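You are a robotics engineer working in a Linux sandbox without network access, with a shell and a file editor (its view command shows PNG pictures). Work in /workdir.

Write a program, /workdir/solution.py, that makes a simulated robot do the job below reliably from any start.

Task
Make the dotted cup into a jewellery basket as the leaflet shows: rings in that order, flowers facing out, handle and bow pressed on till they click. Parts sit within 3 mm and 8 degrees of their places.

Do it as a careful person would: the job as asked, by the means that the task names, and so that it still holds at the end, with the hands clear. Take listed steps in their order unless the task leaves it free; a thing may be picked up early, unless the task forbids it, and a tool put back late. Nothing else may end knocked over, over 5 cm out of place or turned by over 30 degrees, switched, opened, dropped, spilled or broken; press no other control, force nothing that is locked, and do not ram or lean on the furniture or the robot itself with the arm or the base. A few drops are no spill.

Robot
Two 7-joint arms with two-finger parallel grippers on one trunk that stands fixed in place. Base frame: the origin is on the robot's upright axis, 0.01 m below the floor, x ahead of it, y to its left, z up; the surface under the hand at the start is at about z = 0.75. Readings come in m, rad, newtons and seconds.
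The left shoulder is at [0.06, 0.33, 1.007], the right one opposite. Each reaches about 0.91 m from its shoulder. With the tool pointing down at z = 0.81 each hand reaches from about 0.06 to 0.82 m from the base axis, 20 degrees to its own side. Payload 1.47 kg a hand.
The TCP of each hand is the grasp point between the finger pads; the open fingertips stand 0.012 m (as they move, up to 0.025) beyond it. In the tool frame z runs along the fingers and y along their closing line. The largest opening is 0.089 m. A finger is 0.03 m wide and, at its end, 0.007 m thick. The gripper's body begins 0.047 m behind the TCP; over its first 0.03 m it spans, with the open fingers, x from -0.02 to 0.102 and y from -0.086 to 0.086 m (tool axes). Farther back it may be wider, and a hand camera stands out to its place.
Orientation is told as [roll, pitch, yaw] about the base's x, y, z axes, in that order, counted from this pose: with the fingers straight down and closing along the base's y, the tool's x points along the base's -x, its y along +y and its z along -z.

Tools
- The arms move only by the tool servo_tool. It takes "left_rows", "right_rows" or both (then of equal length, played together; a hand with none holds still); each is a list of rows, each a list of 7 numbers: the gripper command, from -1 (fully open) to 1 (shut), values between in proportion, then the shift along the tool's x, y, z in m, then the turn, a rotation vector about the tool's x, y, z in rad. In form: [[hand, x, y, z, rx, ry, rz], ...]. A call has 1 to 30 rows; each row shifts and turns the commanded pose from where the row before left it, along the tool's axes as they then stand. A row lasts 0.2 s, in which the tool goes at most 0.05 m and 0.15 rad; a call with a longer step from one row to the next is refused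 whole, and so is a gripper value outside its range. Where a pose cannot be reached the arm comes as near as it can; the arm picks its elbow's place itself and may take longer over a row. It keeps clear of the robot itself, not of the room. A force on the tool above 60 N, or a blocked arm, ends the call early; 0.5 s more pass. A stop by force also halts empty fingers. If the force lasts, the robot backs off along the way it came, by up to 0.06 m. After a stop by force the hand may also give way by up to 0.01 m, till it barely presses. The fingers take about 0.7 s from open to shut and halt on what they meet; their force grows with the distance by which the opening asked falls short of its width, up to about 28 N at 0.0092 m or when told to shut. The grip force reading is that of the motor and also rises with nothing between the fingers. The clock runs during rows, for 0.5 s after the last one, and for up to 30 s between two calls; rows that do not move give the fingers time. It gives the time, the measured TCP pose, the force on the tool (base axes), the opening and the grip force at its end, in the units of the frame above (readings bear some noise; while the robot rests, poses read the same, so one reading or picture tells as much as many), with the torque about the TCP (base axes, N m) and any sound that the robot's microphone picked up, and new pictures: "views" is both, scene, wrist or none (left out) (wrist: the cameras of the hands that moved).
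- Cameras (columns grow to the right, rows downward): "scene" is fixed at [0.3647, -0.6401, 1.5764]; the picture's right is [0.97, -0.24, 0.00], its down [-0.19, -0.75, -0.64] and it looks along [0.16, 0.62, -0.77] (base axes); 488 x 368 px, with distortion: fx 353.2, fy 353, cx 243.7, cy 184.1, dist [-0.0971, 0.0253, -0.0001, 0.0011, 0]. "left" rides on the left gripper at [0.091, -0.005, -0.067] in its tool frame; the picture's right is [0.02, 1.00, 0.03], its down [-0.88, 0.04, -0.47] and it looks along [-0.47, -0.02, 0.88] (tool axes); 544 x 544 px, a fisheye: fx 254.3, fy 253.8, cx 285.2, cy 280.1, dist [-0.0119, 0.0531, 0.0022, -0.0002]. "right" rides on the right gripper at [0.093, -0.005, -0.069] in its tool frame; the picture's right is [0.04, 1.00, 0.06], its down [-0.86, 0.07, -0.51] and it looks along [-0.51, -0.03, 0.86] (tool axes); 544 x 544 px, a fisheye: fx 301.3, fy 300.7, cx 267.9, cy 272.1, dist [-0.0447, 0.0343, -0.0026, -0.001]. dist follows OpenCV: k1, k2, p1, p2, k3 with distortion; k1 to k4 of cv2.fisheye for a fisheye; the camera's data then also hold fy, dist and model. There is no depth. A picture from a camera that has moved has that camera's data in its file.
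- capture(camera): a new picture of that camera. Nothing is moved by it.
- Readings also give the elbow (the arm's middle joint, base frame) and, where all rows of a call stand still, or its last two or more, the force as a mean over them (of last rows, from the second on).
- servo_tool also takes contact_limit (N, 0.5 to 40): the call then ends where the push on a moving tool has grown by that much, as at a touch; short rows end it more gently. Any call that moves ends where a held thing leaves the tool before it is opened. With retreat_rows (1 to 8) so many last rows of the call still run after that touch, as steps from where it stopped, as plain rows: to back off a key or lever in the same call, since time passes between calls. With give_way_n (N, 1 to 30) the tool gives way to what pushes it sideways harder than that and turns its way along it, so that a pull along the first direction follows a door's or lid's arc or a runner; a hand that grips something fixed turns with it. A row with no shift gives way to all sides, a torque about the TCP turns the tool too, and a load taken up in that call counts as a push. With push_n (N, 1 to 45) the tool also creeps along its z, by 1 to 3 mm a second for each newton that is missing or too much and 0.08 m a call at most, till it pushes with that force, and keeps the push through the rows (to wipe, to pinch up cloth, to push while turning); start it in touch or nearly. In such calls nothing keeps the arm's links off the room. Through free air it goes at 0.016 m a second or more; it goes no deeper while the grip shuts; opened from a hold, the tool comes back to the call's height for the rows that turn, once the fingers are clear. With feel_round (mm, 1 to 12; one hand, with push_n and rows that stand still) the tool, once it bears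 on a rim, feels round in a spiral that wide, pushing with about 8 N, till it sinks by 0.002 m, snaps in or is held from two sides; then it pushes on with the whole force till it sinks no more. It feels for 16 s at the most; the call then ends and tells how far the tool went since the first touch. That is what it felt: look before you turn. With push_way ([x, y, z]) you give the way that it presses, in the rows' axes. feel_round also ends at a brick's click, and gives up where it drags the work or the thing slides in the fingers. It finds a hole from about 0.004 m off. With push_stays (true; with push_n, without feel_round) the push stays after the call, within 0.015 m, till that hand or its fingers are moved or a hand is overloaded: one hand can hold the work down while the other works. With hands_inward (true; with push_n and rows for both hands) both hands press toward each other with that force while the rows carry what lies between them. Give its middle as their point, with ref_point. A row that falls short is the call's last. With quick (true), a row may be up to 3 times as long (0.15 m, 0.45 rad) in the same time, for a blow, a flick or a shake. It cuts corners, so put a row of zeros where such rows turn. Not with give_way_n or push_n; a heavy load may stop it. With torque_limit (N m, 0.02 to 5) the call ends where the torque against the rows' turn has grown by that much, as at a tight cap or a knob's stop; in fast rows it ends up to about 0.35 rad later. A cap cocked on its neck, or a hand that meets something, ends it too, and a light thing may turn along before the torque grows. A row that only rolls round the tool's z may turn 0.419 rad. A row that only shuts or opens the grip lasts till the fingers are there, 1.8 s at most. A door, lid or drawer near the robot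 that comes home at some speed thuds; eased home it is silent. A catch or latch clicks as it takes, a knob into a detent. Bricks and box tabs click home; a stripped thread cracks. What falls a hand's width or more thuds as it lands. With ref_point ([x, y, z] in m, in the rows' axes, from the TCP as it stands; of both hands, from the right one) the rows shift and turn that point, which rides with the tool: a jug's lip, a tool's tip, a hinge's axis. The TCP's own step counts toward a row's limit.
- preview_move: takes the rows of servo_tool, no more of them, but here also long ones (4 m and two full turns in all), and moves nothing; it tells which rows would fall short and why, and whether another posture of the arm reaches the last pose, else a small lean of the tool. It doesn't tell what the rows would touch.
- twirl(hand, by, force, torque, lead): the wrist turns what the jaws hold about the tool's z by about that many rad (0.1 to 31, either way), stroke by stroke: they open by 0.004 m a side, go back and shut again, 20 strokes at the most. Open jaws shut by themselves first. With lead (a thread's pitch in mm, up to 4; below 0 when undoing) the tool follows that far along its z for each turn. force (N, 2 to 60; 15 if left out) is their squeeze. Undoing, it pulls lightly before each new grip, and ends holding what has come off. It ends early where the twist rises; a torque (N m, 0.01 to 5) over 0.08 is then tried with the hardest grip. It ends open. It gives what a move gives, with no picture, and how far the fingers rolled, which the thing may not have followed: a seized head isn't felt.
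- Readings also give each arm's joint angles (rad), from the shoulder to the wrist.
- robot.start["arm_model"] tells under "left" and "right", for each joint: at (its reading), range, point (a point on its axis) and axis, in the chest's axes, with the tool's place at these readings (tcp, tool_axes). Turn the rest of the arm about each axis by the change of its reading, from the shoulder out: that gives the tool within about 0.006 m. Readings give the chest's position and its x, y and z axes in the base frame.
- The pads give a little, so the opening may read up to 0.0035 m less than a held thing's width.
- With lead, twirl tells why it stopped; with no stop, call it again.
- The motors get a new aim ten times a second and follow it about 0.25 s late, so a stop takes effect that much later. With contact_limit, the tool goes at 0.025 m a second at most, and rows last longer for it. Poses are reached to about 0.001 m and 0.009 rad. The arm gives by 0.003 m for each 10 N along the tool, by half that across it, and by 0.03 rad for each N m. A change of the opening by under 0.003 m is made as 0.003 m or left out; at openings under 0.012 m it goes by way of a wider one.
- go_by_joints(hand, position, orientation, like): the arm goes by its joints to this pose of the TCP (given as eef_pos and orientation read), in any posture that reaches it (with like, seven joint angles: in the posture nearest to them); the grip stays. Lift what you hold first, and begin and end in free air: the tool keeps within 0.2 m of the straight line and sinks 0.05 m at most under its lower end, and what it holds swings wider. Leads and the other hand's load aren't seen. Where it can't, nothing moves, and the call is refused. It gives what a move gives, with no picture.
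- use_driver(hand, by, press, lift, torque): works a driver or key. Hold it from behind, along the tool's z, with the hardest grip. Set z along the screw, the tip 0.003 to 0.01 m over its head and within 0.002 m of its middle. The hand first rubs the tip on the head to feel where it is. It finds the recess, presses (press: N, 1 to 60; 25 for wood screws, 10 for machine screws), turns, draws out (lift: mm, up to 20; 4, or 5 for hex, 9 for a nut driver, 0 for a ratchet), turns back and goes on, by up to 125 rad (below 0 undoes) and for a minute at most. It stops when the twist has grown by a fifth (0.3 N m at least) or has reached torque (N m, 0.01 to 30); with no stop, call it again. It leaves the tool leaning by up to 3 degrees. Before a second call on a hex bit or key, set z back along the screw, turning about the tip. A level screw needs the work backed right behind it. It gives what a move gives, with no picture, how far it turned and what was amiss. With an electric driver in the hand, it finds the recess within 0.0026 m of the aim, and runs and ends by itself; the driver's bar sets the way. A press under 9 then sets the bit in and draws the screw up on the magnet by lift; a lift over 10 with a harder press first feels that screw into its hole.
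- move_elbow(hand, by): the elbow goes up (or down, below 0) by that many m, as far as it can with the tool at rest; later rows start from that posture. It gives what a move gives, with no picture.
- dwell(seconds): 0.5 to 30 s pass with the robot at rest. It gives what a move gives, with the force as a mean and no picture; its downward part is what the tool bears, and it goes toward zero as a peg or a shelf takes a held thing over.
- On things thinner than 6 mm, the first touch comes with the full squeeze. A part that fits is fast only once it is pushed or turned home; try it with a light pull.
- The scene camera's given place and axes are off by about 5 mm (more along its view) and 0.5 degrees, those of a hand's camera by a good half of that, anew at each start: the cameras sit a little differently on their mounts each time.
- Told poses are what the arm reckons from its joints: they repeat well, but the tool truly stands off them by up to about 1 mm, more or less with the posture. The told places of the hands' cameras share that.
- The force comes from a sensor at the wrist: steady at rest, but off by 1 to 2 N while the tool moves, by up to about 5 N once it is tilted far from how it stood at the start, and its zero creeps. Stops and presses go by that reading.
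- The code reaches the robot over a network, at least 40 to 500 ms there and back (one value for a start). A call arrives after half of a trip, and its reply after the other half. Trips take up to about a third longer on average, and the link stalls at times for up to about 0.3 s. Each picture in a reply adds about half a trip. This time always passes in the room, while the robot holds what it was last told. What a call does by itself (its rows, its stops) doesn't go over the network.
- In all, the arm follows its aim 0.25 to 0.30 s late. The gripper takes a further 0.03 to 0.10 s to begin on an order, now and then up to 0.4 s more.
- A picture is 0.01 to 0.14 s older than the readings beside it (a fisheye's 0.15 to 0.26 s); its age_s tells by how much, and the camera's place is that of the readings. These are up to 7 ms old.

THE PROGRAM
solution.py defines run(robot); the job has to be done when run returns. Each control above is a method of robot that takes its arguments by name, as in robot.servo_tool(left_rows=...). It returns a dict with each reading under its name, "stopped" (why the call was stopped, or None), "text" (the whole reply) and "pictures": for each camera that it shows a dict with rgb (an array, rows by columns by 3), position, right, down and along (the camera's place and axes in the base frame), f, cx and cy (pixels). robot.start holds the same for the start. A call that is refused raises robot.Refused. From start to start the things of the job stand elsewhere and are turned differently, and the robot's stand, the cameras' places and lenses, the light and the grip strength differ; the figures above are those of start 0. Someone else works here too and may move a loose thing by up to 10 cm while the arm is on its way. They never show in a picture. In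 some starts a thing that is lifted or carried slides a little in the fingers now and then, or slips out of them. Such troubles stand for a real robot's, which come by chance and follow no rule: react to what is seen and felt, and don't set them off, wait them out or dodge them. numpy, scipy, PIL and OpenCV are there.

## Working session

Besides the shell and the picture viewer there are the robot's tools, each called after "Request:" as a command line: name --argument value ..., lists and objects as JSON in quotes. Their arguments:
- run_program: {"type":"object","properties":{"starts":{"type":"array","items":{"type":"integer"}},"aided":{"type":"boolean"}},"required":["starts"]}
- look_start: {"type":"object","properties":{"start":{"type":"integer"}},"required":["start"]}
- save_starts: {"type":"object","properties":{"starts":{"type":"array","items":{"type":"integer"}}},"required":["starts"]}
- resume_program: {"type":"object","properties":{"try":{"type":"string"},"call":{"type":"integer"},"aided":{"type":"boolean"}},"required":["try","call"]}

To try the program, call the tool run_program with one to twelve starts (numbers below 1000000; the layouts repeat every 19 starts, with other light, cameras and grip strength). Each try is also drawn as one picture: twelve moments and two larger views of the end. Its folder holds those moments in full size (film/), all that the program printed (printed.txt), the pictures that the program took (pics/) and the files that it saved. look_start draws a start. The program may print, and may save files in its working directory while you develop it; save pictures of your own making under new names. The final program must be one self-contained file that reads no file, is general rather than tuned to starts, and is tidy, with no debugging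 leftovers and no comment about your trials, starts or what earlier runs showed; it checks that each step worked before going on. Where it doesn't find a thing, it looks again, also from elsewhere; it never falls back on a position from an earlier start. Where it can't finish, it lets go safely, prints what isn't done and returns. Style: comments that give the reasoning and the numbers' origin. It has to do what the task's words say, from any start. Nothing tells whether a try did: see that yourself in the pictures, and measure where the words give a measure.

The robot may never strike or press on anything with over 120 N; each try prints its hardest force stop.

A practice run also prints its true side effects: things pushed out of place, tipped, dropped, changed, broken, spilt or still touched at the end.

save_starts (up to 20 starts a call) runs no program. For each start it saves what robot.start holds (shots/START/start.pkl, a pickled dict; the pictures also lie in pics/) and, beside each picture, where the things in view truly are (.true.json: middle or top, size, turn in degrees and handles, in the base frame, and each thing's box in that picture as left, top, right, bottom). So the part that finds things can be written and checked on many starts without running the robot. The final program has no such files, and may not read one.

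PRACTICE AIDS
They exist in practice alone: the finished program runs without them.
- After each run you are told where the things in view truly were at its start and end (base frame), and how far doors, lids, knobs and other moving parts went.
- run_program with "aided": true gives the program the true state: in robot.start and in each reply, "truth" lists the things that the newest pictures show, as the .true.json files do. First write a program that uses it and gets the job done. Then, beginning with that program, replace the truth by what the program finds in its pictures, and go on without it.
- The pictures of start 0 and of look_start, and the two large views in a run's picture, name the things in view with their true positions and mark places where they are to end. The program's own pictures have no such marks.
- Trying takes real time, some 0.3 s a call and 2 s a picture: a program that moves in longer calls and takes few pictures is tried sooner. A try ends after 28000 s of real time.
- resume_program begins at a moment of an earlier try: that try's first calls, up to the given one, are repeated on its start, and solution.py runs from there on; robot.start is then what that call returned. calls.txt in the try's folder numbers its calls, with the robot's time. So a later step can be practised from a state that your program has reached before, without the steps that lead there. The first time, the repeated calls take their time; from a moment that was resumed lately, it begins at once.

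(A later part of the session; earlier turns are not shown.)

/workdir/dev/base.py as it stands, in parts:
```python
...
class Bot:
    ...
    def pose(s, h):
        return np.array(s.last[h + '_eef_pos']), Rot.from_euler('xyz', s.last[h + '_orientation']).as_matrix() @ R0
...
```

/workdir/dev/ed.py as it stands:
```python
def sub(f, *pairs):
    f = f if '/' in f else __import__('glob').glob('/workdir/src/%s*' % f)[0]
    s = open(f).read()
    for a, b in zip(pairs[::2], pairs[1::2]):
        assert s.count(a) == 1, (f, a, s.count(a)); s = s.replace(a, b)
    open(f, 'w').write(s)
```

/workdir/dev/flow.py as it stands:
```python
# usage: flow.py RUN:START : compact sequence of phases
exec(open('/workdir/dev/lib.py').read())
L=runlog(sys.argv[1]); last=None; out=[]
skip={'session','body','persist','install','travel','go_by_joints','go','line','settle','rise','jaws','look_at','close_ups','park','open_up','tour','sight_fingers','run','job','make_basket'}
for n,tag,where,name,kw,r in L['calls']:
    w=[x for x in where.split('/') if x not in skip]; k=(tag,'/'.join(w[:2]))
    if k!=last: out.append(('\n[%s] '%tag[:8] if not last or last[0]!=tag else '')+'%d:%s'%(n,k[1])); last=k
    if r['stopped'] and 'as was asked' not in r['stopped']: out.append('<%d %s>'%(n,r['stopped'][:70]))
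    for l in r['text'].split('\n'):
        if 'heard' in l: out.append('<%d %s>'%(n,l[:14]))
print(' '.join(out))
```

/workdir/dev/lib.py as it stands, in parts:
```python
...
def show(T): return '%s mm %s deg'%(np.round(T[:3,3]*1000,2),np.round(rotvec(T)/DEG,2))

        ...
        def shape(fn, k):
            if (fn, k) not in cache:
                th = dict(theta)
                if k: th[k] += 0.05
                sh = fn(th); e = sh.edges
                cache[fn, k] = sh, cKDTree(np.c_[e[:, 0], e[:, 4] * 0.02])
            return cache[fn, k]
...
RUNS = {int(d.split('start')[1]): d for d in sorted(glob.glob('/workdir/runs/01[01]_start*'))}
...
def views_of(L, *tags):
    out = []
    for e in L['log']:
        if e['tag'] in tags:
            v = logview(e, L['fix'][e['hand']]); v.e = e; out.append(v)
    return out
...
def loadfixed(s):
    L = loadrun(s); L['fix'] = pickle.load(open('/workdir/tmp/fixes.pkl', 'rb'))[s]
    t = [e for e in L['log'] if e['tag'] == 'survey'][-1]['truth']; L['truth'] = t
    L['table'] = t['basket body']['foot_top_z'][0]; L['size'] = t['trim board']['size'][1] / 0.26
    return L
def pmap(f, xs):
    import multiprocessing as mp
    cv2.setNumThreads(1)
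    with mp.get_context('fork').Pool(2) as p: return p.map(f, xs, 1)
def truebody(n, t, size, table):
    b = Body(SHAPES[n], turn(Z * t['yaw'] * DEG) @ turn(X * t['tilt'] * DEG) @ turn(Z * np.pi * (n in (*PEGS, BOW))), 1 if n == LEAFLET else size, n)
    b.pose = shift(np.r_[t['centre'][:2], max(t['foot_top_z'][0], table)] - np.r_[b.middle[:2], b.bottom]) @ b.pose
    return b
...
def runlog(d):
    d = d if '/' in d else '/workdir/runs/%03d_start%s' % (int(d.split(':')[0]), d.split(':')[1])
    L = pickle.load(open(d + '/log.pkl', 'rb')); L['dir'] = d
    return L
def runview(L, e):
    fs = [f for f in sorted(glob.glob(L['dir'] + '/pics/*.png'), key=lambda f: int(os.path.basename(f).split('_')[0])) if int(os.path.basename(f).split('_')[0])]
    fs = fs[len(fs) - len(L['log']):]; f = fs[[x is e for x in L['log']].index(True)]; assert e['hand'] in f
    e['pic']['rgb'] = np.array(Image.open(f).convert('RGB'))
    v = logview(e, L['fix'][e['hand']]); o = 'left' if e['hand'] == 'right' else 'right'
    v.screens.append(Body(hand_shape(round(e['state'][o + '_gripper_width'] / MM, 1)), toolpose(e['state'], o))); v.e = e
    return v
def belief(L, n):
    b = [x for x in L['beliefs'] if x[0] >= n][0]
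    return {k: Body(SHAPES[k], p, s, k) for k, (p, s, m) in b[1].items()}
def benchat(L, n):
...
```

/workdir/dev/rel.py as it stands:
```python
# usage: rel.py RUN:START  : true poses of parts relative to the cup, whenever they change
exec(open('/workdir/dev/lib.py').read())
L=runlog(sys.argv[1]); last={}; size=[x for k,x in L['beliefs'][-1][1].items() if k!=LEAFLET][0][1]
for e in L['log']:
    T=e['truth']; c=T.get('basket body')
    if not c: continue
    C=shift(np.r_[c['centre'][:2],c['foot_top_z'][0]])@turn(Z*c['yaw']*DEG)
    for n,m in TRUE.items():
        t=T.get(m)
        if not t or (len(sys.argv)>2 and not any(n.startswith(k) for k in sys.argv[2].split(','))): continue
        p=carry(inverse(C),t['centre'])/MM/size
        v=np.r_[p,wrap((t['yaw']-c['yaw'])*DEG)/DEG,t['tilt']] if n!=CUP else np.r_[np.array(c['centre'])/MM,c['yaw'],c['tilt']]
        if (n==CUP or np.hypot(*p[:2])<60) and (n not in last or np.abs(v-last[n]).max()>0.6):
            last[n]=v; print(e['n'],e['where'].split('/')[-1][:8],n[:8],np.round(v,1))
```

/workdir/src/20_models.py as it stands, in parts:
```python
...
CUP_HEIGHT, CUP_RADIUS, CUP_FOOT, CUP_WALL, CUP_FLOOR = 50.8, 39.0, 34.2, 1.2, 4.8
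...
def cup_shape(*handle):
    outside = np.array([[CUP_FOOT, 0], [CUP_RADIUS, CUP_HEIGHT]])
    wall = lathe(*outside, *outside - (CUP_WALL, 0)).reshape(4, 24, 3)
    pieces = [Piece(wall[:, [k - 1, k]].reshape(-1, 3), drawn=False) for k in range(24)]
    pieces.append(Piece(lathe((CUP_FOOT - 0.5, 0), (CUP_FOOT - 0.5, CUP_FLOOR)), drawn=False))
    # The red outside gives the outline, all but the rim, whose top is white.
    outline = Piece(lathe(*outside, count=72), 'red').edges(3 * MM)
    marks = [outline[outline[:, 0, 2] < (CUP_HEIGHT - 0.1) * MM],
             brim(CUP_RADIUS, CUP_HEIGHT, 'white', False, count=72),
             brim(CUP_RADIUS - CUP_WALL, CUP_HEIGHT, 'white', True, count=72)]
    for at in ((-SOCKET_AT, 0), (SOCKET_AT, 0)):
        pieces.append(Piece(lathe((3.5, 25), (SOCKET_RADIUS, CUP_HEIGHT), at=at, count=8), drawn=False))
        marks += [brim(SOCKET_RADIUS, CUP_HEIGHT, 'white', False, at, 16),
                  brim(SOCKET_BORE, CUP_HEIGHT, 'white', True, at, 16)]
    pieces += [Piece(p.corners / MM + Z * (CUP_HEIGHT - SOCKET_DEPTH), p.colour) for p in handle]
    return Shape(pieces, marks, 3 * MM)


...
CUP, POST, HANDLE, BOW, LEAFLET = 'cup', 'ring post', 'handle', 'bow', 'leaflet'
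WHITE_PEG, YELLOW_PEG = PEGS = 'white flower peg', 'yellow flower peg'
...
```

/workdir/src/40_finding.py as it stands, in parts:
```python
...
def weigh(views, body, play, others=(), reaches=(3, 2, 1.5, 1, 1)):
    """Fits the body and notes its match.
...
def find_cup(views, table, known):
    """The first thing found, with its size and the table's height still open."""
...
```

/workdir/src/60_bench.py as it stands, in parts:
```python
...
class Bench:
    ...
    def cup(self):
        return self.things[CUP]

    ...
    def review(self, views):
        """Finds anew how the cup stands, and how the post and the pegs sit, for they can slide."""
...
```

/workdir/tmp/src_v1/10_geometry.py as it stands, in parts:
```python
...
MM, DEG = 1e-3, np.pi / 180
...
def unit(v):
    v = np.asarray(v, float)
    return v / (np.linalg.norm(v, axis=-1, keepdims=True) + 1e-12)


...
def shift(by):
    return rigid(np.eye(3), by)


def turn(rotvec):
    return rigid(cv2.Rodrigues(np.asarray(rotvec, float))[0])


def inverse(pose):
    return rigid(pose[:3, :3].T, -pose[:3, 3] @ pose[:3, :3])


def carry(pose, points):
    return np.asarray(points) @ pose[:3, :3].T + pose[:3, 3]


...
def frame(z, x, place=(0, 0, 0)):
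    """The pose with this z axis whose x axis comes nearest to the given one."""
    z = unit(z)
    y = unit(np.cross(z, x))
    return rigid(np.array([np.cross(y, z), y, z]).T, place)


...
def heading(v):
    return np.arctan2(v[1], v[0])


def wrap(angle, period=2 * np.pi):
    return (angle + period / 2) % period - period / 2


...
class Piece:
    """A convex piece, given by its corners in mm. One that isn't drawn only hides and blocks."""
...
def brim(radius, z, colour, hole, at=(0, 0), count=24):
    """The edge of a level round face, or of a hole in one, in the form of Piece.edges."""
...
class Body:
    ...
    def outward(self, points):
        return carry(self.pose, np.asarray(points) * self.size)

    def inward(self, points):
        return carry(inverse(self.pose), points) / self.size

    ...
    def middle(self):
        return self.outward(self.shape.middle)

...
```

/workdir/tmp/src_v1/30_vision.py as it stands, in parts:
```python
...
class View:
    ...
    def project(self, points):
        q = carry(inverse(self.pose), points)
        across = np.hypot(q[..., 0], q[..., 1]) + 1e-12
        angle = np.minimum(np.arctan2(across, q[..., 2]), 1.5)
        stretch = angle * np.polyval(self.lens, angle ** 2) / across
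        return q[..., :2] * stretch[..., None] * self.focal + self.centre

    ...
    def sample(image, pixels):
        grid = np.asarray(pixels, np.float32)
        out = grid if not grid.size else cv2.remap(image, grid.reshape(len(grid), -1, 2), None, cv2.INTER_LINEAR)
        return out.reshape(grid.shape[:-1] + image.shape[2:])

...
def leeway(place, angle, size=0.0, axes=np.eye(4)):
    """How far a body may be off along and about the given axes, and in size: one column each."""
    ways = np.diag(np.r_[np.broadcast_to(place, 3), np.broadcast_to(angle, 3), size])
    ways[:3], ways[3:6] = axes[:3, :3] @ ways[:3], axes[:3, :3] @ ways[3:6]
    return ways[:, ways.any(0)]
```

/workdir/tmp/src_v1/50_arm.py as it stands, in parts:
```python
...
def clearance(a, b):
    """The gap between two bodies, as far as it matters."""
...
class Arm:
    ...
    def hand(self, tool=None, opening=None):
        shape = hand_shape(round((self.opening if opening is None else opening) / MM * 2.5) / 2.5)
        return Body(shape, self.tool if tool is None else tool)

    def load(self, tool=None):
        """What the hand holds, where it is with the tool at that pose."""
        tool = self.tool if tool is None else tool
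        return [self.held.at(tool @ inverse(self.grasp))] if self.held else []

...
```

```bash
cd /workdir && awk -F: '$1>=480' runs/018_start3/notes.txt | cut -c1-130 | grep -v "review cup\|ring post" ; python3 dev/rel.py 18:3 white,cup | tail -20; python3 dev/flow.py 18:3 | tail -2
```

```text
485: inspect white flower peg 0.6 [ 0.44 -0.48  0.75]
490: take white flower peg 0.63 [-0.07  0.01 -0.02]
494: take white flower peg 0.6 [-0.01 -0.16 -0.12]
498: SETBACK the fingers did not close on the white flower peg as they should
514: inspect white flower peg 0.64 [ 0.44 -0.48  0.75]
519: take white flower peg 0.64 [ 0.28  0.02 -0.03]
523: take white flower peg 0.67 [ 0.07  0.06 -0.14]
527: SETBACK the fingers did not close on the white flower peg as they should
543: inspect white flower peg 0.7 [ 0.45 -0.47  0.74]
547: take white flower peg 0.76 [-0.33  0.03  0.04]
551: take white flower peg 0.65 [-0.3   0.09  0.  ]
558: load white flower peg 0.56 False [ 0.49 -0.    0.26] [0.72 0.77 0.85]
567: load white flower peg 0.68 False [-0.21  0.13 -0.67] [-1.07 -1.58 -0.5 ]
567: align white flower peg [ -0.99  -7.52 -15.53] 9.2
571: load white flower peg 0.67 False [ 0.09 -0.04 -0.04] [-0.24  0.08 -0.06]
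571: align white flower peg [-1.14  8.23 -0.19] 11.68
575: load white flower peg 0.61 False [-0.29  0.04 -0.02] [-0.07  2.23 -0.62]
575: align white flower peg [-0.34 -2.32 -0.78] 3.22
579: load white flower peg 0.65 False [0.43 0.06 0.  ] [-0.17 -0.48 -0.29]
579: align white flower peg [0.01 3.28 0.36] 5.42
581: insert white flower peg 0.0 False
588: review white flower peg 0.64 [ -0.33 -35.29  35.04] [ 0.43  2.93 -0.75]
588: sits white flower peg 0.67 [-0.41  0.42  0.03]
605: inspect yellow flower peg 0.75 [ 0.61 -0.5   0.74]
605: SETBACK no hand can take the yellow flower peg as it lies
623: inspect yellow flower peg 0.74 [ 0.61 -0.5   0.74]
623: SETBACK no hand can take the yellow flower peg as it lies
641: inspect yellow flower peg 0.74 [ 0.61 -0.5   0.74]
641: SETBACK no hand can take the yellow flower peg as it lies
659: inspect yellow flower peg 0.75 [ 0.61 -0.5   0.74]
659: SETBACK no hand can take the yellow flower peg as it lies
677: inspect yellow flower peg 0.74 [ 0.61 -0.5   0.74]
677: SETBACK no hand can take the yellow flower peg as it lies
7 sight_fi cup [ 717. -238.  761.  -97.    0.]
71 close_up cup [ 635. -181.  761.  -96.    0.]
113 take cup [ 636. -181.  777.  -95.    1.]
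116 set_down cup [380.   0. 777. -90.   1.]
129 close_up cup [380.   1. 761. -89.   0.]
315 install cup [380.   2. 761. -88.   0.]
566 align white fl [  0.5 -39.5  85.5   1.    5. ]
570 align white fl [  8.  -40.7  71.4  10.    7. ]
574 align white fl [ -0.5 -41.3  70.4  -2.    7. ]
578 align white fl [  2.3 -41.4  69.5   1.    4. ]
587 install cup [380.   2. 761. -87.   0.]
587 install white fl [ -2.1 -40.3  50.7  -4.    9. ]
[white fl] 472:pick_up/inspect 486:pick_up/take 499:draw_back 504:pick_up/inspect 515:pick_up/take 528:draw_back 533:pick_up/inspect 544:pick_up/take 559:bring 563:watch 565:align 581:insert 582:insert/let_go 585: 
[yellow f] 589:pick_up/inspect 606:draw_back 609:pick_up/inspect 624:draw_back 627:pick_up/inspect 642:draw_back 645:pick_up/inspect 660:draw_back 663:pick_up/inspect 678:draw_back
```

```bash
cd /workdir && cat dev/see.py dev/calls.py; awk -F: '$1>=560 && $1<590' runs/018_start3/notes.txt | grep "review cup"; python3 dev/calls.py 18:3 494 499; python3 dev/calls.py 18:3 524 527; python3 - <<'E'
exec(open('/workdir/dev/lib.py').read())
L=runlog('18:3')
print([e['n'] for e in L['log'] if e['n']>470])
for e in L['log']:
    if e['n'] in (485,514,543,605): print(e['n'],{k:e['truth'][WHITE_PEG if e['n']<600 else YELLOW_PEG][k] for k in ('centre','yaw','tilt','foot_top_z')})
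E
```

```text
# usage: see.py RUN:START name n1,n2,.. [px] [pad] [raw]   (n or n@m: belief at call m)
exec(open('/workdir/dev/lib.py').read())
L=runlog(sys.argv[1]); px=int(sys.argv[4]) if len(sys.argv)>4 else 320; pad=int(sys.argv[5]) if len(sys.argv)>5 else 30; ims=[]
for x in sys.argv[3].split(','):
    n,m=(x.split('@')*2)[:2]; e=[e for e in L['log'] if e['n']==int(n)][0]; v=runview(L,e); B=belief(L,int(m))
    c=[b for k,b in B.items() if k.startswith(sys.argv[2])]
    near=[b for b in B.values() if c and b not in c and b.distance(c[0].middle[None])[0]<0.06]
    ims.append(overlay(v,c+near,centre=c,px=px,pad=pad,label=n+' '+e['hand'],draw=len(sys.argv)<7) if c else cv2.resize(v.raw,(px,px),interpolation=cv2.INTER_AREA))
tile(ims,'/workdir/tmp/a.png',min(len(ims),1600//px))
# usage: calls.py RUN:START from to [j]
exec(open('/workdir/dev/lib.py').read())
L=runlog(sys.argv[1]); a,b=int(sys.argv[2]),int(sys.argv[3]); J=len(sys.argv)>4
f=lambda v,k=1,d=0:' '.join('%.*f'%(d,x*k) for x in v)
rows=[(e['n'],'%d   pic %s %s'%(e['n'],e['hand'],e['where'].split('/')[-1])) for e in L['log'] if a<=e['n']<=b]
for n,tag,where,name,kw,r in L['calls']:
    if a<=n<=b and name!='dwell':
        h=kw.get('hand') or ('left' if 'left_rows' in kw else 'right'); T=toolpose(r,h)
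        o='%d %s %s p[%s] z[%s] F[%s] w%.1f %s'%(n,'/'.join(where.split('/')[-4:]).replace('persist/','').replace('go_by_joints','J'),h[0],f(T[:3,3],1000,1),f(T[:3,2],1,1),f(r[h+'_force'],1,1),r[h+'_gripper_width']*1000,r['stopped'] or '')
        if J and name=='go_by_joints': o+=' like[%s] got[%s] off %.1f'%(f(kw['like'],1,2),f(r[h+'_joint angles'],1,2),np.linalg.norm(T[:3,3]-kw['position'])*1000)
        o+=' '.join(l for l in r['text'].split('\n') if any(w in l for w in('sound','click','reach','thud','microphone')))
        rows.append((n,o))
print('\n'.join(o for _,o in sorted(rows)))
567: review cup 0.48 [ 0.43  0.11 -0.19] -77.02
571: review cup 0.65 [-0.21  0.2  -0.05] -88.51
575: review cup 0.64 [-0.04 -0.11 -0.2 ] -85.5
579: review cup 0.6 [-0.03 -0.14 -0.  ] -91.26
588: review cup 0.62 [-1.21  0.33  0.25] -87.34
494   pic right take_hold
495 pick_up/take/take_hold/line r p[433.1 -487.9 794.4] z[0.3 0.3 -0.9] F[0.4 0.4 0.6] w18.7 
496 pick_up/take/take_hold/line r p[433.3 -488.1 779.0] z[0.3 0.3 -0.9] F[0.4 0.3 0.6] w18.7 
497 pick_up/take/take_hold/jaws r p[433.3 -488.1 779.0] z[0.3 0.3 -0.9] F[0.3 0.4 0.7] w11.3 
498 pick_up/take/take_hold/jaws r p[433.3 -488.1 779.0] z[0.3 0.3 -0.9] F[0.5 0.3 0.5] w21.1 
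524 pick_up/take/take_hold/line r p[433.6 -488.6 794.4] z[0.3 0.3 -0.9] F[0.0 0.5 0.8] w18.3 
525 pick_up/take/take_hold/line r p[433.2 -488.0 779.4] z[0.3 0.3 -0.9] F[0.5 0.4 0.8] w18.3 
526 pick_up/take/take_hold/jaws r p[433.3 -487.9 778.9] z[0.3 0.3 -0.9] F[0.4 0.4 0.8] w12.1 
527 pick_up/take/take_hold/jaws r p[433.3 -487.9 778.9] z[0.3 0.3 -0.9] F[0.4 0.4 0.7] w21.8 
[471, 478, 481, 485, 490, 494, 506, 510, 514, 519, 523, 535, 539, 543, 547, 551, 558, 566, 567, 570, 571, 574, 575, 578, 579, 587, 588, 594, 599, 605, 612, 617, 623, 630, 635, 641, 648, 653, 659, 666, 671, 677]
485 {'centre': [0.441, -0.481, 0.75], 'yaw': 130.0, 'tilt': 0, 'foot_top_z': [0.733, 0.767]}
514 {'centre': [0.441, -0.482, 0.75], 'yaw': 130.0, 'tilt': 0, 'foot_top_z': [0.733, 0.767]}
543 {'centre': [0.45, -0.474, 0.74], 'yaw': 130.0, 'tilt': 90, 'foot_top_z': [0.733, 0.746]}
605 {'centre': [0.606, -0.504, 0.745], 'yaw': 54.0, 'tilt': 90, 'foot_top_z': [0.739, 0.751]}
```

```bash
cd /workdir && python3 dev/see.py 18:3 white 478@486,481@486,485@486,490@491,494@495 320 20 && cp tmp/a.png tmp/b.png && python3 dev/see.py 18:3 cup 566@568,567@568,570@572,571@572 400 10
```

```text
(no output)
```

View /workdir/tmp/b.png

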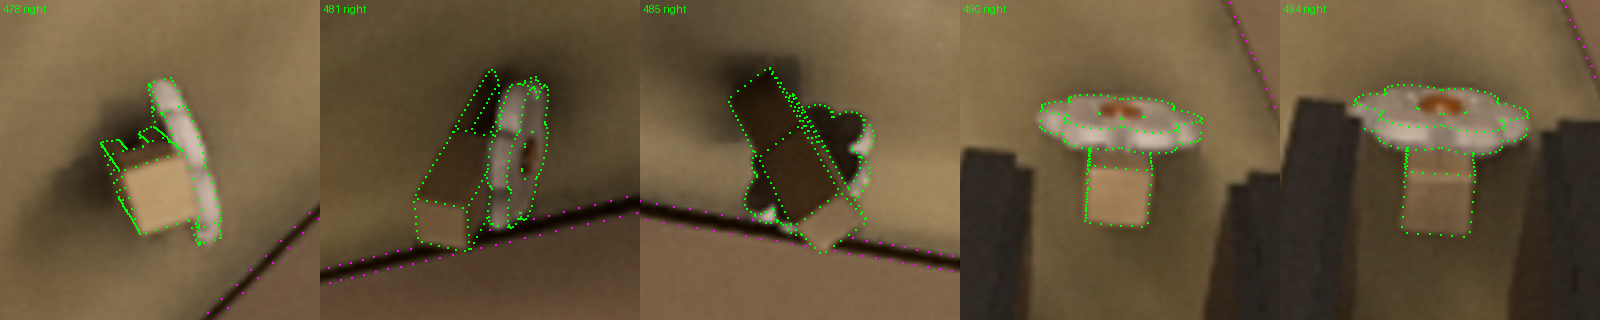

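View /workdir/tmp/a.png

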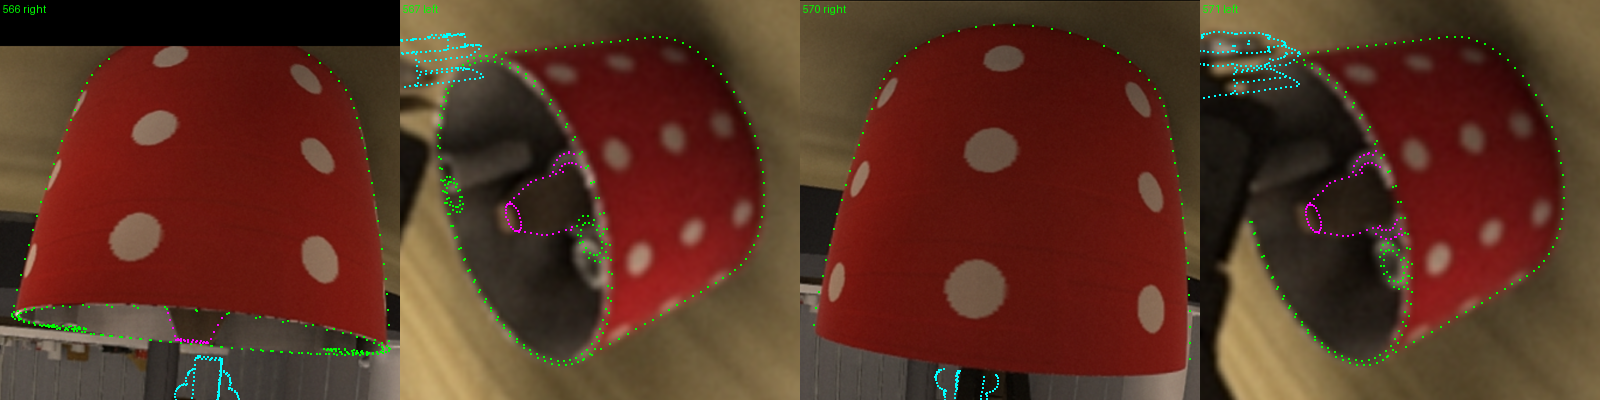

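```bash
cd /workdir && cat > dev/d1.py <<'E'
exec(open('/workdir/dev/lib.py').read())
ims=[]
for r in ('18:3','18:10','17:5','17:8','17:14','17:16'):
    L=runlog(r); es=[e for e in L['log'] if 'gauge' in e['where']]
    B=belief(L,es[-1]['n']+2); cup=B[CUP]; views=[runview(L,e) for e in es[-10:]]
    weigh(views,cup,leeway(2*MM,(0,0,3*DEG)))
    a,z=np.meshgrid(np.arange(0,360,0.25)*DEG,np.arange(51,0,-0.3))
    rad=CUP_FOOT+(CUP_RADIUS-CUP_FOOT)*z/CUP_HEIGHT
    P=cup.outward(np.dstack([rad*np.cos(a),rad*np.sin(a),z])*MM); N=np.dstack([np.cos(a),np.sin(a),0*a-0.09])@cup.pose[:3,:3].T
    tot=0;W=1e-9
    for v in views:
        w=np.maximum((unit(v.eye-P)*N).sum(2),0)[...,None]**8
        tot=tot+w*v.sample(v.rgb,v.project(P-v.off)); W=W+w
    ims.append(np.clip(tot/W*1.3,0,255).astype(np.uint8))
Image.fromarray(np.vstack(ims)).save('tmp/a.png')
E
python3 dev/d1.py
```

```text
(no output)
```

View /workdir/tmp/a.png

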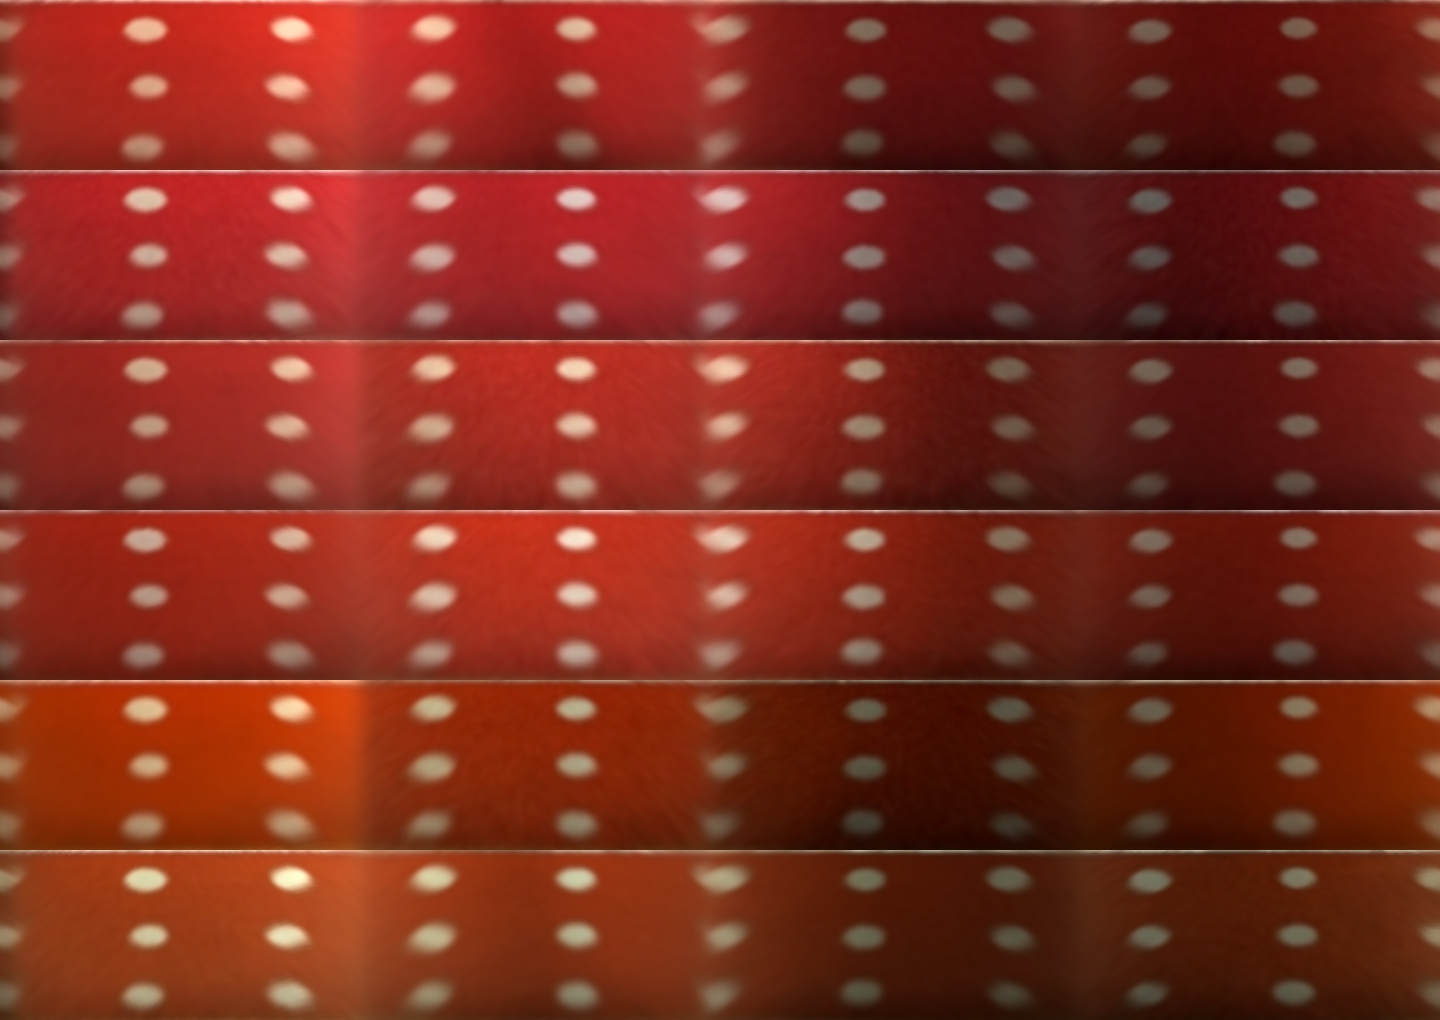

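```bash
cd /workdir && python3 - <<'E'
exec(open('dev/ed.py').read())
sub('20', """    pieces += [Piece(p.corners / MM + Z""", """    # Ten columns of three dots, one column behind each socket: they tell the cup's turn from any side.
    dot = brim(3.4, 0, 'white', False, count=8)
    for column, z in itertools.product(range(10), (7.6, 25, 42.3)):
        at = (np.interp(z, *outside.T[::-1]) * MM, 0, z * MM)
        pose = turn(Z * column * 36 * DEG) @ frame(X - 0.095 * Z, Y, at)
        marks.append(np.concatenate([carry(pose, dot[:, :1]), dot[:, 1:5] @ pose[:3, :3].T, dot[:, 5:]], 1))
    pieces += [Piece(p.corners / MM + Z""")
E
cat > dev/d2.py <<'E'
exec(open('/workdir/dev/lib.py').read())
def one(s):
    L=loadfixed(s); views=views_of(L,'survey'); t=L['truth']['basket body']
    lf=truebody(LEAFLET,L['truth']['jewellery basket leaflet'],1,L['table'])
    c=find_cup(views,L['table']+0.002,[lf])
    return '%d: m%.2f d%.1f z%.1f s%.3f y%.1f'%(s,c.match,np.linalg.norm(c.middle[:2]-t['centre'][:2])/MM,(c.pose[2,3]-L['table'])/MM,c.size-L['size'],wrap(heading(c.pose[:3,0])-t['yaw']*DEG,np.pi)/DEG)
print(' | '.join(pmap(one,sorted(RUNS))))
E
python3 dev/d2.py; python3 - <<'E'
exec(open('/workdir/dev/lib.py').read())
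L=runlog('18:3'); b=benchat(L,496); a=b.right; p=b.things[WHITE_PEG]
print(b.size, show(inverse(p.pose)@a.tool))
for w in (8,9,10,11,12,13,14):
    h=a.hand(a.tool,w*MM); c=p.inward(h.outward(h.shape.pieces[0].corners))/MM
    print(w, round(clearance(h,p)/MM,2), np.round(c[np.argsort(c[:,2])[:8:2]],1).tolist())
for ns in ((566,567),(570,571),(574,575),(578,579)):
    b=benchat(L,565); b.review([runview(L,e) for e in L['log'] if e['n'] in ns])
E
```

```text
0: m0.57 d0.7 z1.6 s0.008 y1.0 | 1: m0.59 d1.7 z-0.7 s0.008 y-0.1 | 2: m0.60 d0.7 z-1.1 s0.018 y-0.2 | 3: m0.60 d0.4 z0.3 s0.009 y0.5 | 4: m0.64 d1.0 z-0.1 s0.007 y0.4 | 5: m0.59 d1.1 z2.4 s0.009 y0.2 | 6: m0.54 d0.3 z-0.5 s0.014 y-0.1 | 7: m0.54 d1.2 z-0.6 s0.009 y-0.1 | 8: m0.56 d1.4 z1.7 s0.012 y0.2 | 9: m0.52 d0.4 z-0.4 s0.014 y-0.2 | 10: m0.60 d0.3 z-2.6 s0.016 y0.4 | 11: m0.57 d0.5 z0.4 s0.010 y0.1 | 12: m0.59 d1.8 z0.3 s0.001 y0.6 | 13: m0.62 d0.5 z-0.4 s0.003 y0.1 | 14: m0.56 d0.7 z1.7 s0.012 y-0.2 | 15: m0.53 d0.6 z-0.8 s0.015 y-0.2 | 16: m0.59 d0.2 z-0.1 s0.012 y0.0 | 17: m0.63 d0.6 z-0.2 s0.009 y0.1 | 18: m0.56 d0.6 z-0.5 s0.012 y0.9 | 19: m0.60 d1.4 z-0.2 s0.009 y0.6 | 22: m0.64 d0.7 z0.5 s0.008 y0.5 | 24: m0.57 d0.9 z-0.2 s0.014 y-0.3
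1.0648915521677291 [ 0.17 -8.31 46.07] mm [-114.21 -114.23  -24.15] deg
8 -0.6 [[-5.0, -10.3, 18.0], [-5.0, -9.0, 18.2], [-5.0, -11.5, 18.5], [-5.0, -12.3, 19.5]]
9 -0.2 [[-5.4, -10.3, 17.9], [-5.4, -9.0, 18.1], [-5.4, -11.5, 18.4], [-5.4, -12.3, 19.4]]
10 -0.13 [[-5.9, -10.2, 17.9], [-5.9, -8.9, 18.1], [-5.9, -11.5, 18.4], [-5.9, -12.3, 19.4]]
11 -0.13 [[-6.5, -10.2, 17.9], [-6.5, -8.9, 18.1], [-6.5, -11.4, 18.3], [-6.5, -12.3, 19.4]]
12 -0.09 [[-6.9, -10.2, 17.9], [-6.9, -8.9, 18.1], [-6.9, -11.4, 18.3], [-6.9, -12.3, 19.4]]
13 0.32 [[-7.2, -10.2, 17.8], [-7.2, -8.9, 18.0], [-7.2, -11.4, 18.3], [-7.2, -12.3, 19.3]]
14 0.78 [[-7.8, -10.2, 17.8], [-7.8, -8.9, 18.0], [-7.8, -11.4, 18.3], [-7.8, -12.2, 19.3]]
review cup 0.5 [ 0.03 -0.04 -0.18] -88.02
review ring post 0.26 [1.47 2.21 4.56] [ 0.8  -0.35  0.  ]
review cup 0.53 [0.24 0.17 0.09] -87.96
review ring post -0.09 [-5.69  6.08  4.84] [ 0.05  0.   -0.  ]
review cup 0.52 [ 0.36 -0.05 -0.11] -87.72
review ring post -0.02 [-6.03  5.88  4.79] [ 0.19  0.27 -0.  ]
review cup 0.49 [ 0.41 -0.19 -0.11] -87.61
review ring post -0.19 [-5.46  6.58  4.6 ] [ 0.07 -0.02 -0.  ]
```

```bash
cd /workdir && python3 dev/see.py 18:3 yell 594@606,599@606,605@606 450 110
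```

```text
(no output)
```

View /workdir/tmp/a.png

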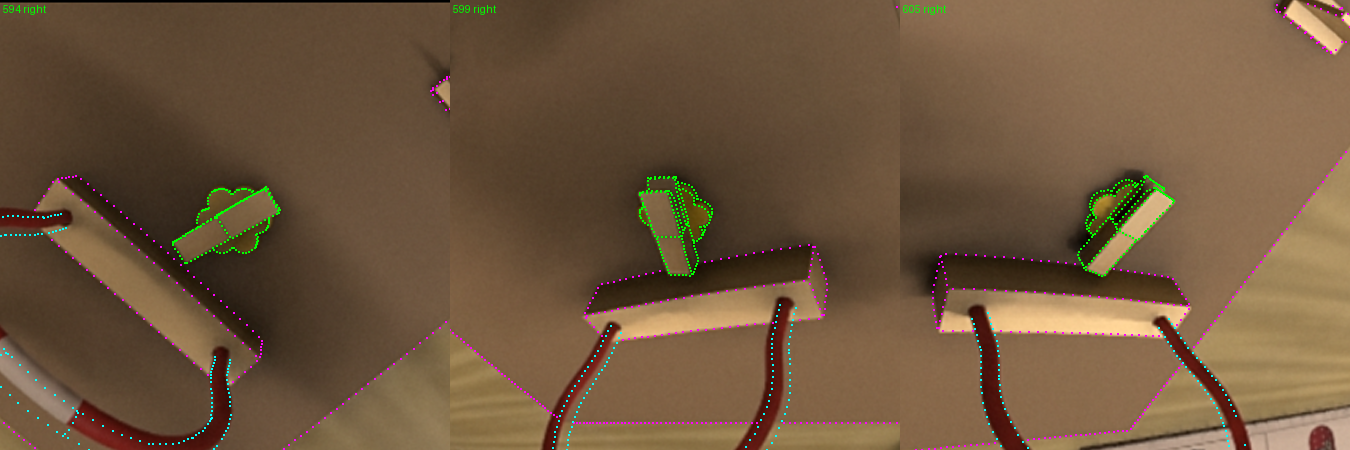

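```bash
cd /workdir && ls shots | tr '\n' ' '; ls shots/0 shots/0/pics; cat dev/truths.py | head -20; python3 -c "
import json;d=json.load(open('shots/1/pics/000_scene.true.json'));print(type(d), d if isinstance(d,dict) and len(str(d))<900 else str(d)[:900])"
```

```text
0 1 10 11 12 13 14 15 16 17 18 19 1900 2 20 21 22 3 38 39 4 40 5 57 6 7 8 9 shots/0:
pics
start.pkl

shots/0/pics:
000_left.json
000_left.png
000_left.true.json
000_right.json
000_right.png
000_right.true.json
000_scene.json
000_scene.png
000_scene.true.json
import json,glob,pickle,sys
for s in range(14,20):
    th={}
    for f in glob.glob(f'shots/{s}/pics/*.true.json'):
        for t in json.load(open(f))['things']: th[t['name']]=t
    st=pickle.load(open(f'shots/{s}/start.pkl','rb'))
    print('== start',s, st['left_eef_pos'], st['right_eef_pos'], [(k,v['f'],v['model']) for k,v in st['pictures'].items()], st['pictures']['scene']['position'])
    for n in sorted(th):
        t=th[n]; print('   ',n.ljust(20),t.get('centre'),t.get('size'),t.get('yaw'),t.get('tilt'),t.get('foot_top_z'),{k:v for k,v in t.items() if k not in('name','centre','size','yaw','tilt','foot_top_z','box')})
<class 'dict'> {'time_s': 0.0, 'things': [{'name': 'basket body', 'centre': [0.668, 0.041, 0.756], 'size': [0.074, 0.074, 0.048], 'yaw': -78.0, 'tilt': 0, 'foot_top_z': [0.732, 0.78], 'box': [196, 200, 225, 233]}, {'name': 'ring post', 'centre': [0.757, 0.155, 0.759], 'size': [0.051, 0.051, 0.045], 'yaw': -100.0, 'tilt': 0, 'foot_top_z': [0.737, 0.782], 'box': [152, 237, 173, 257]}, {'name': 'wide gold ring', 'centre': [0.624, 0.274, 0.747], 'size': [0.021, 0.021, 0.006], 'yaw': -115.0, 'tilt': 0, 'foot_top_z': [0.744, 0.75], 'box': [191, 296, 201, 305]}, {'name': 'blue stone ring', 'centre': [0.686, 0.252, 0.747], 'size': [0.021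, 0.021, 0.006], 'yaw': -91.0, 'tilt': 0, 'foot_top_z': [0.744, 0.75], 'box': [169, 281, 179, 291]}, {'name': 'red stone ring', 'centre': [0.602, 0.211, 0.747], 'size': [0.021, 0.021, 0.006], 'yaw': -42.0, 'tilt': 0, 'foot_top_z': [0.744, 0.75], 'box': [209, 275, 219, 284]}, {'
```

Request:
save_starts --starts '[100,101,102,103,104,105,106,107,108,109,110,111,112,113,114,115,116,117,118,119]'

```text
shots/100: start.pkl, pics/000_scene.true.json, pics/000_right.true.json, pics/000_left.true.json
shots/101: start.pkl, pics/000_scene.true.json, pics/000_right.true.json, pics/000_left.true.json
shots/102: start.pkl, pics/000_scene.true.json, pics/000_right.true.json, pics/000_left.true.json
shots/103: start.pkl, pics/000_scene.true.json, pics/000_right.true.json, pics/000_left.true.json
shots/104: start.pkl, pics/000_scene.true.json, pics/000_right.true.json, pics/000_left.true.json
shots/105: start.pkl, pics/000_scene.true.json, pics/000_right.true.json, pics/000_left.true.json
shots/106: start.pkl, pics/000_scene.true.json, pics/000_right.true.json, pics/000_left.true.json
shots/107: start.pkl, pics/000_scene.true.json, pics/000_right.true.json, pics/000_left.true.json
shots/108: start.pkl, pics/000_scene.true.json, pics/000_right.true.json, pics/000_left.true.json
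shots/109: start.pkl, pics/000_scene.true.json, pics/000_right.true.json, pics/000_left.true.json
shots/110: start.pkl, pics/000_scene.true.json, pics/000_right.true.json, pics/000_left.true.json
shots/111: start.pkl, pics/000_scene.true.json, pics/000_right.true.json, pics/000_left.true.json
shots/112: start.pkl, pics/000_scene.true.json, pics/000_right.true.json, pics/000_left.true.json
shots/113: start.pkl, pics/000_scene.true.json, pics/000_right.true.json, pics/000_left.true.json
shots/114: start.pkl, pics/000_scene.true.json, pics/000_right.true.json, pics/000_left.true.json
shots/115: start.pkl, pics/000_scene.true.json, pics/000_right.true.json, pics/000_left.true.json
shots/116: start.pkl, pics/000_scene.true.json, pics/000_right.true.json, pics/000_left.true.json
shots/117: start.pkl, pics/000_scene.true.json, pics/000_right.true.json, pics/000_left.true.json
shots/118: start.pkl, pics/000_scene.true.json, pics/000_right.true.json, pics/000_left.true.json
shots/119: start.pkl, pics/000_scene.true.json, pics/000_right.true.json, pics/000_left.true.json
```

```bash
cd /workdir && python3 - <<'E'
exec(open('/workdir/dev/lib.py').read())
rows=[]
for s in sorted(int(x) for x in os.listdir('shots')):
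    th={}
    for f in glob.glob(f'shots/{s}/pics/*.true.json'):
        for t in json.load(open(f))['things']: th[t['name']]=t
    if s in RUNS: th=loadfixed(s)['truth']
    b=th.get('trim board')
    if not b: continue
    B=inverse(shift(b['centre'])@turn(Z*b['yaw']*DEG)); size=b['size'][1]/0.26
    rows.append((s%19,s,' '.join('%s(%4.0f,%4.0f y%4.0f t%3d)'%(n[:1]+n[-1],*carry(B,th[n]['centre'])[:2]/MM/size,wrap((th[n]['yaw']-b['yaw'])*DEG)/DEG,th[n]['tilt']) if n in th else ' '*24 for n in (WHITE_PEG,YELLOW_PEG,'white bow'))))
for r in sorted(rows): print('%2d %4d %s'%r)
E
```

```text
 0    0 wg(  56,-120 y -68 t 90) yg(-143, -67 y  56 t  0) ww( -17, 128 y 124 t 90)
 0   19 wg(  56,-120 y -68 t 90) yg(-143, -67 y  56 t  0) ww( -17, 128 y 124 t 90)
 0   38 wg(  56,-120 y -68 t 90) yg(-143, -67 y  56 t  0) ww( -17, 128 y 124 t 90)
 0   57 wg(  56,-120 y -68 t 90) yg(-143, -67 y  56 t  0) ww( -17, 128 y 124 t 90)
 0  114 wg(  56,-120 y -68 t 90) yg(-143, -67 y  56 t  0) ww( -17, 128 y 124 t 90)
 0 1900 wg(  56,-120 y -68 t 90) yg(-143, -67 y  56 t  0) ww( -17, 128 y 124 t 90)
 1    1 wg( -12,-155 y 135 t  0) yg( -42, -87 y -21 t 90) ww(-145,  59 y-117 t 90)
 1   20 wg( -12,-155 y 135 t  0) yg( -42, -87 y -21 t 90) ww(-145,  59 y-117 t 90)
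 1   39 wg( -12,-155 y 135 t  0) yg( -42, -87 y -21 t 90) ww(-145,  59 y-117 t 90)
 1  115 wg( -12,-155 y 135 t  0) yg( -42, -87 y -21 t 90) ww(-145,  59 y-117 t 90)
 2    2 wg(  78, -89 y-123 t 90) yg(  76,   4 y -14 t 90) ww(  24,  60 y -82 t 90)
 2   21 wg(  78, -89 y-123 t 90) yg(  76,   4 y -14 t 90) ww(  24,  60 y -82 t 90)
 2   40 wg(  78, -89 y-123 t 90) yg(  76,   4 y -14 t 90) ww(  24,  60 y -82 t 90)
 2  116 wg(  78, -89 y-123 t 90) yg(  76,   4 y -14 t 90) ww(  24,  60 y -82 t 90)
 3    3 wg( -13,-151 y-120 t  0) yg( -45,   1 y 164 t 90) ww(  36, -65 y  11 t 90)
 3   22 wg( -13,-151 y-120 t  0) yg( -45,   1 y 164 t 90) ww(  36, -66 y  11 t 90)
 3  117 wg( -13,-151 y-120 t  0) yg( -45,   1 y 164 t 90) ww(  36, -67 y  11 t 90)
 4    4 wg(  50,-131 y 111 t 90) yg(  94,  35 y  47 t 90) ww( -46, -22 y 136 t 90)
 4  118 wg(  50,-131 y 111 t 90) yg(  94,  35 y  47 t 90) ww( -48, -22 y 136 t 90)
 5    5 wg(  31,-151 y 119 t  0) yg( -93, 125 y 152 t 90) ww( 104, -17 y -92 t 90)
 5  119 wg(  31,-151 y 119 t  0) yg( -93, 125 y 152 t 90) ww( 104, -17 y -92 t 90)
 6    6 wg( 137, -63 y-110 t  0) yg( -35, -60 y-146 t 90) ww(  73, -20 y-166 t 90)
 7    7 wg(  58,-153 y  38 t  0) yg( -65, -17 y -82 t 90) ww(-102, -84 y-137 t 90)
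 7  102 wg(  58,-153 y  38 t  0) yg( -65, -17 y -82 t 90) ww(-102, -84 y-137 t 90)
 8    8 wg( -28,-156 y-160 t 90) yg( -65,  69 y  41 t 90) ww(  92, -75 y  52 t 90)
 8  103 wg( -37,-157 y-157 t 90) yg( -65,  69 y  41 t 90) ww(  92, -75 y  52 t 90)
 9    9 wg( -28,-102 y  62 t 90) yg(  28,  33 y   2 t 90) ww( 150,   0 y  24 t 90)
 9  104 wg( -25,-101 y  27 t 90) yg(  28,  33 y   2 t 90) ww( 150,   1 y  25 t 90)
10   10 wg(  98,-138 y  59 t 99) yg( -43, -48 y-106 t 90) ww(  73,  25 y  76 t 90)
11   11 wg(  89,-104 y -91 t 90) yg(  82,   5 y-175 t 90) ww(-103, -65 y 118 t 90)
11  106 wg(  89,-104 y -91 t 90) yg(  82,   5 y-175 t 90) ww(-103, -65 y 118 t 90)
12   12 wg(  74,-161 y 152 t  0) yg(  87,  12 y -72 t 90) ww( -99,   9 y -21 t 90)
12  107 wg(  74,-161 y 152 t  0) yg(  87,  12 y -72 t 90) ww( -99,   9 y -21 t 90)
13   13 wg(  54,-151 y -46 t  0) yg( -73, 124 y -95 t 90) ww(  -1,   3 y  -9 t 90)
13  108 wg(  54,-151 y -46 t  0) yg( -73, 124 y -95 t 90) ww(  -1,   3 y  -9 t 90)
14   14 wg(-148, -74 y-116 t  0) yg(  67,  -1 y   6 t 90) ww(  26, 103 y 140 t 90)
14  109 wg(-148, -74 y-116 t  0) yg(  67,  -1 y   6 t 90) ww(  26, 103 y 140 t 90)
15   15 wg(  68,-116 y 136 t 90) yg(-129, 103 y  42 t  0) ww(-103,  27 y 100 t 90)
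15  110 wg(  68,-116 y 136 t 90) yg(-129, 103 y  42 t  0) ww(-103,  27 y 100 t 90)
16   16 wg( -22,-121 y-136 t 90) yg(-109,  93 y -20 t 90) ww( -56, -16 y   7 t 90)
16  111 wg( -22,-121 y-136 t 90) yg(-109,  93 y -20 t 90) ww( -56, -16 y   7 t 90)
17   17 wg(  26, -94 y -46 t 90) yg(  57,  38 y  72 t 90) ww( -93, -57 y 166 t 90)
17  112 wg(  26, -94 y -46 t 90) yg(  57,  38 y  72 t 90) ww( -93, -56 y 166 t 90)
18   18 wg( -44,-101 y  42 t 90) yg( 114,   7 y 161 t 90) ww( -47, 119 y   3 t 90)
```

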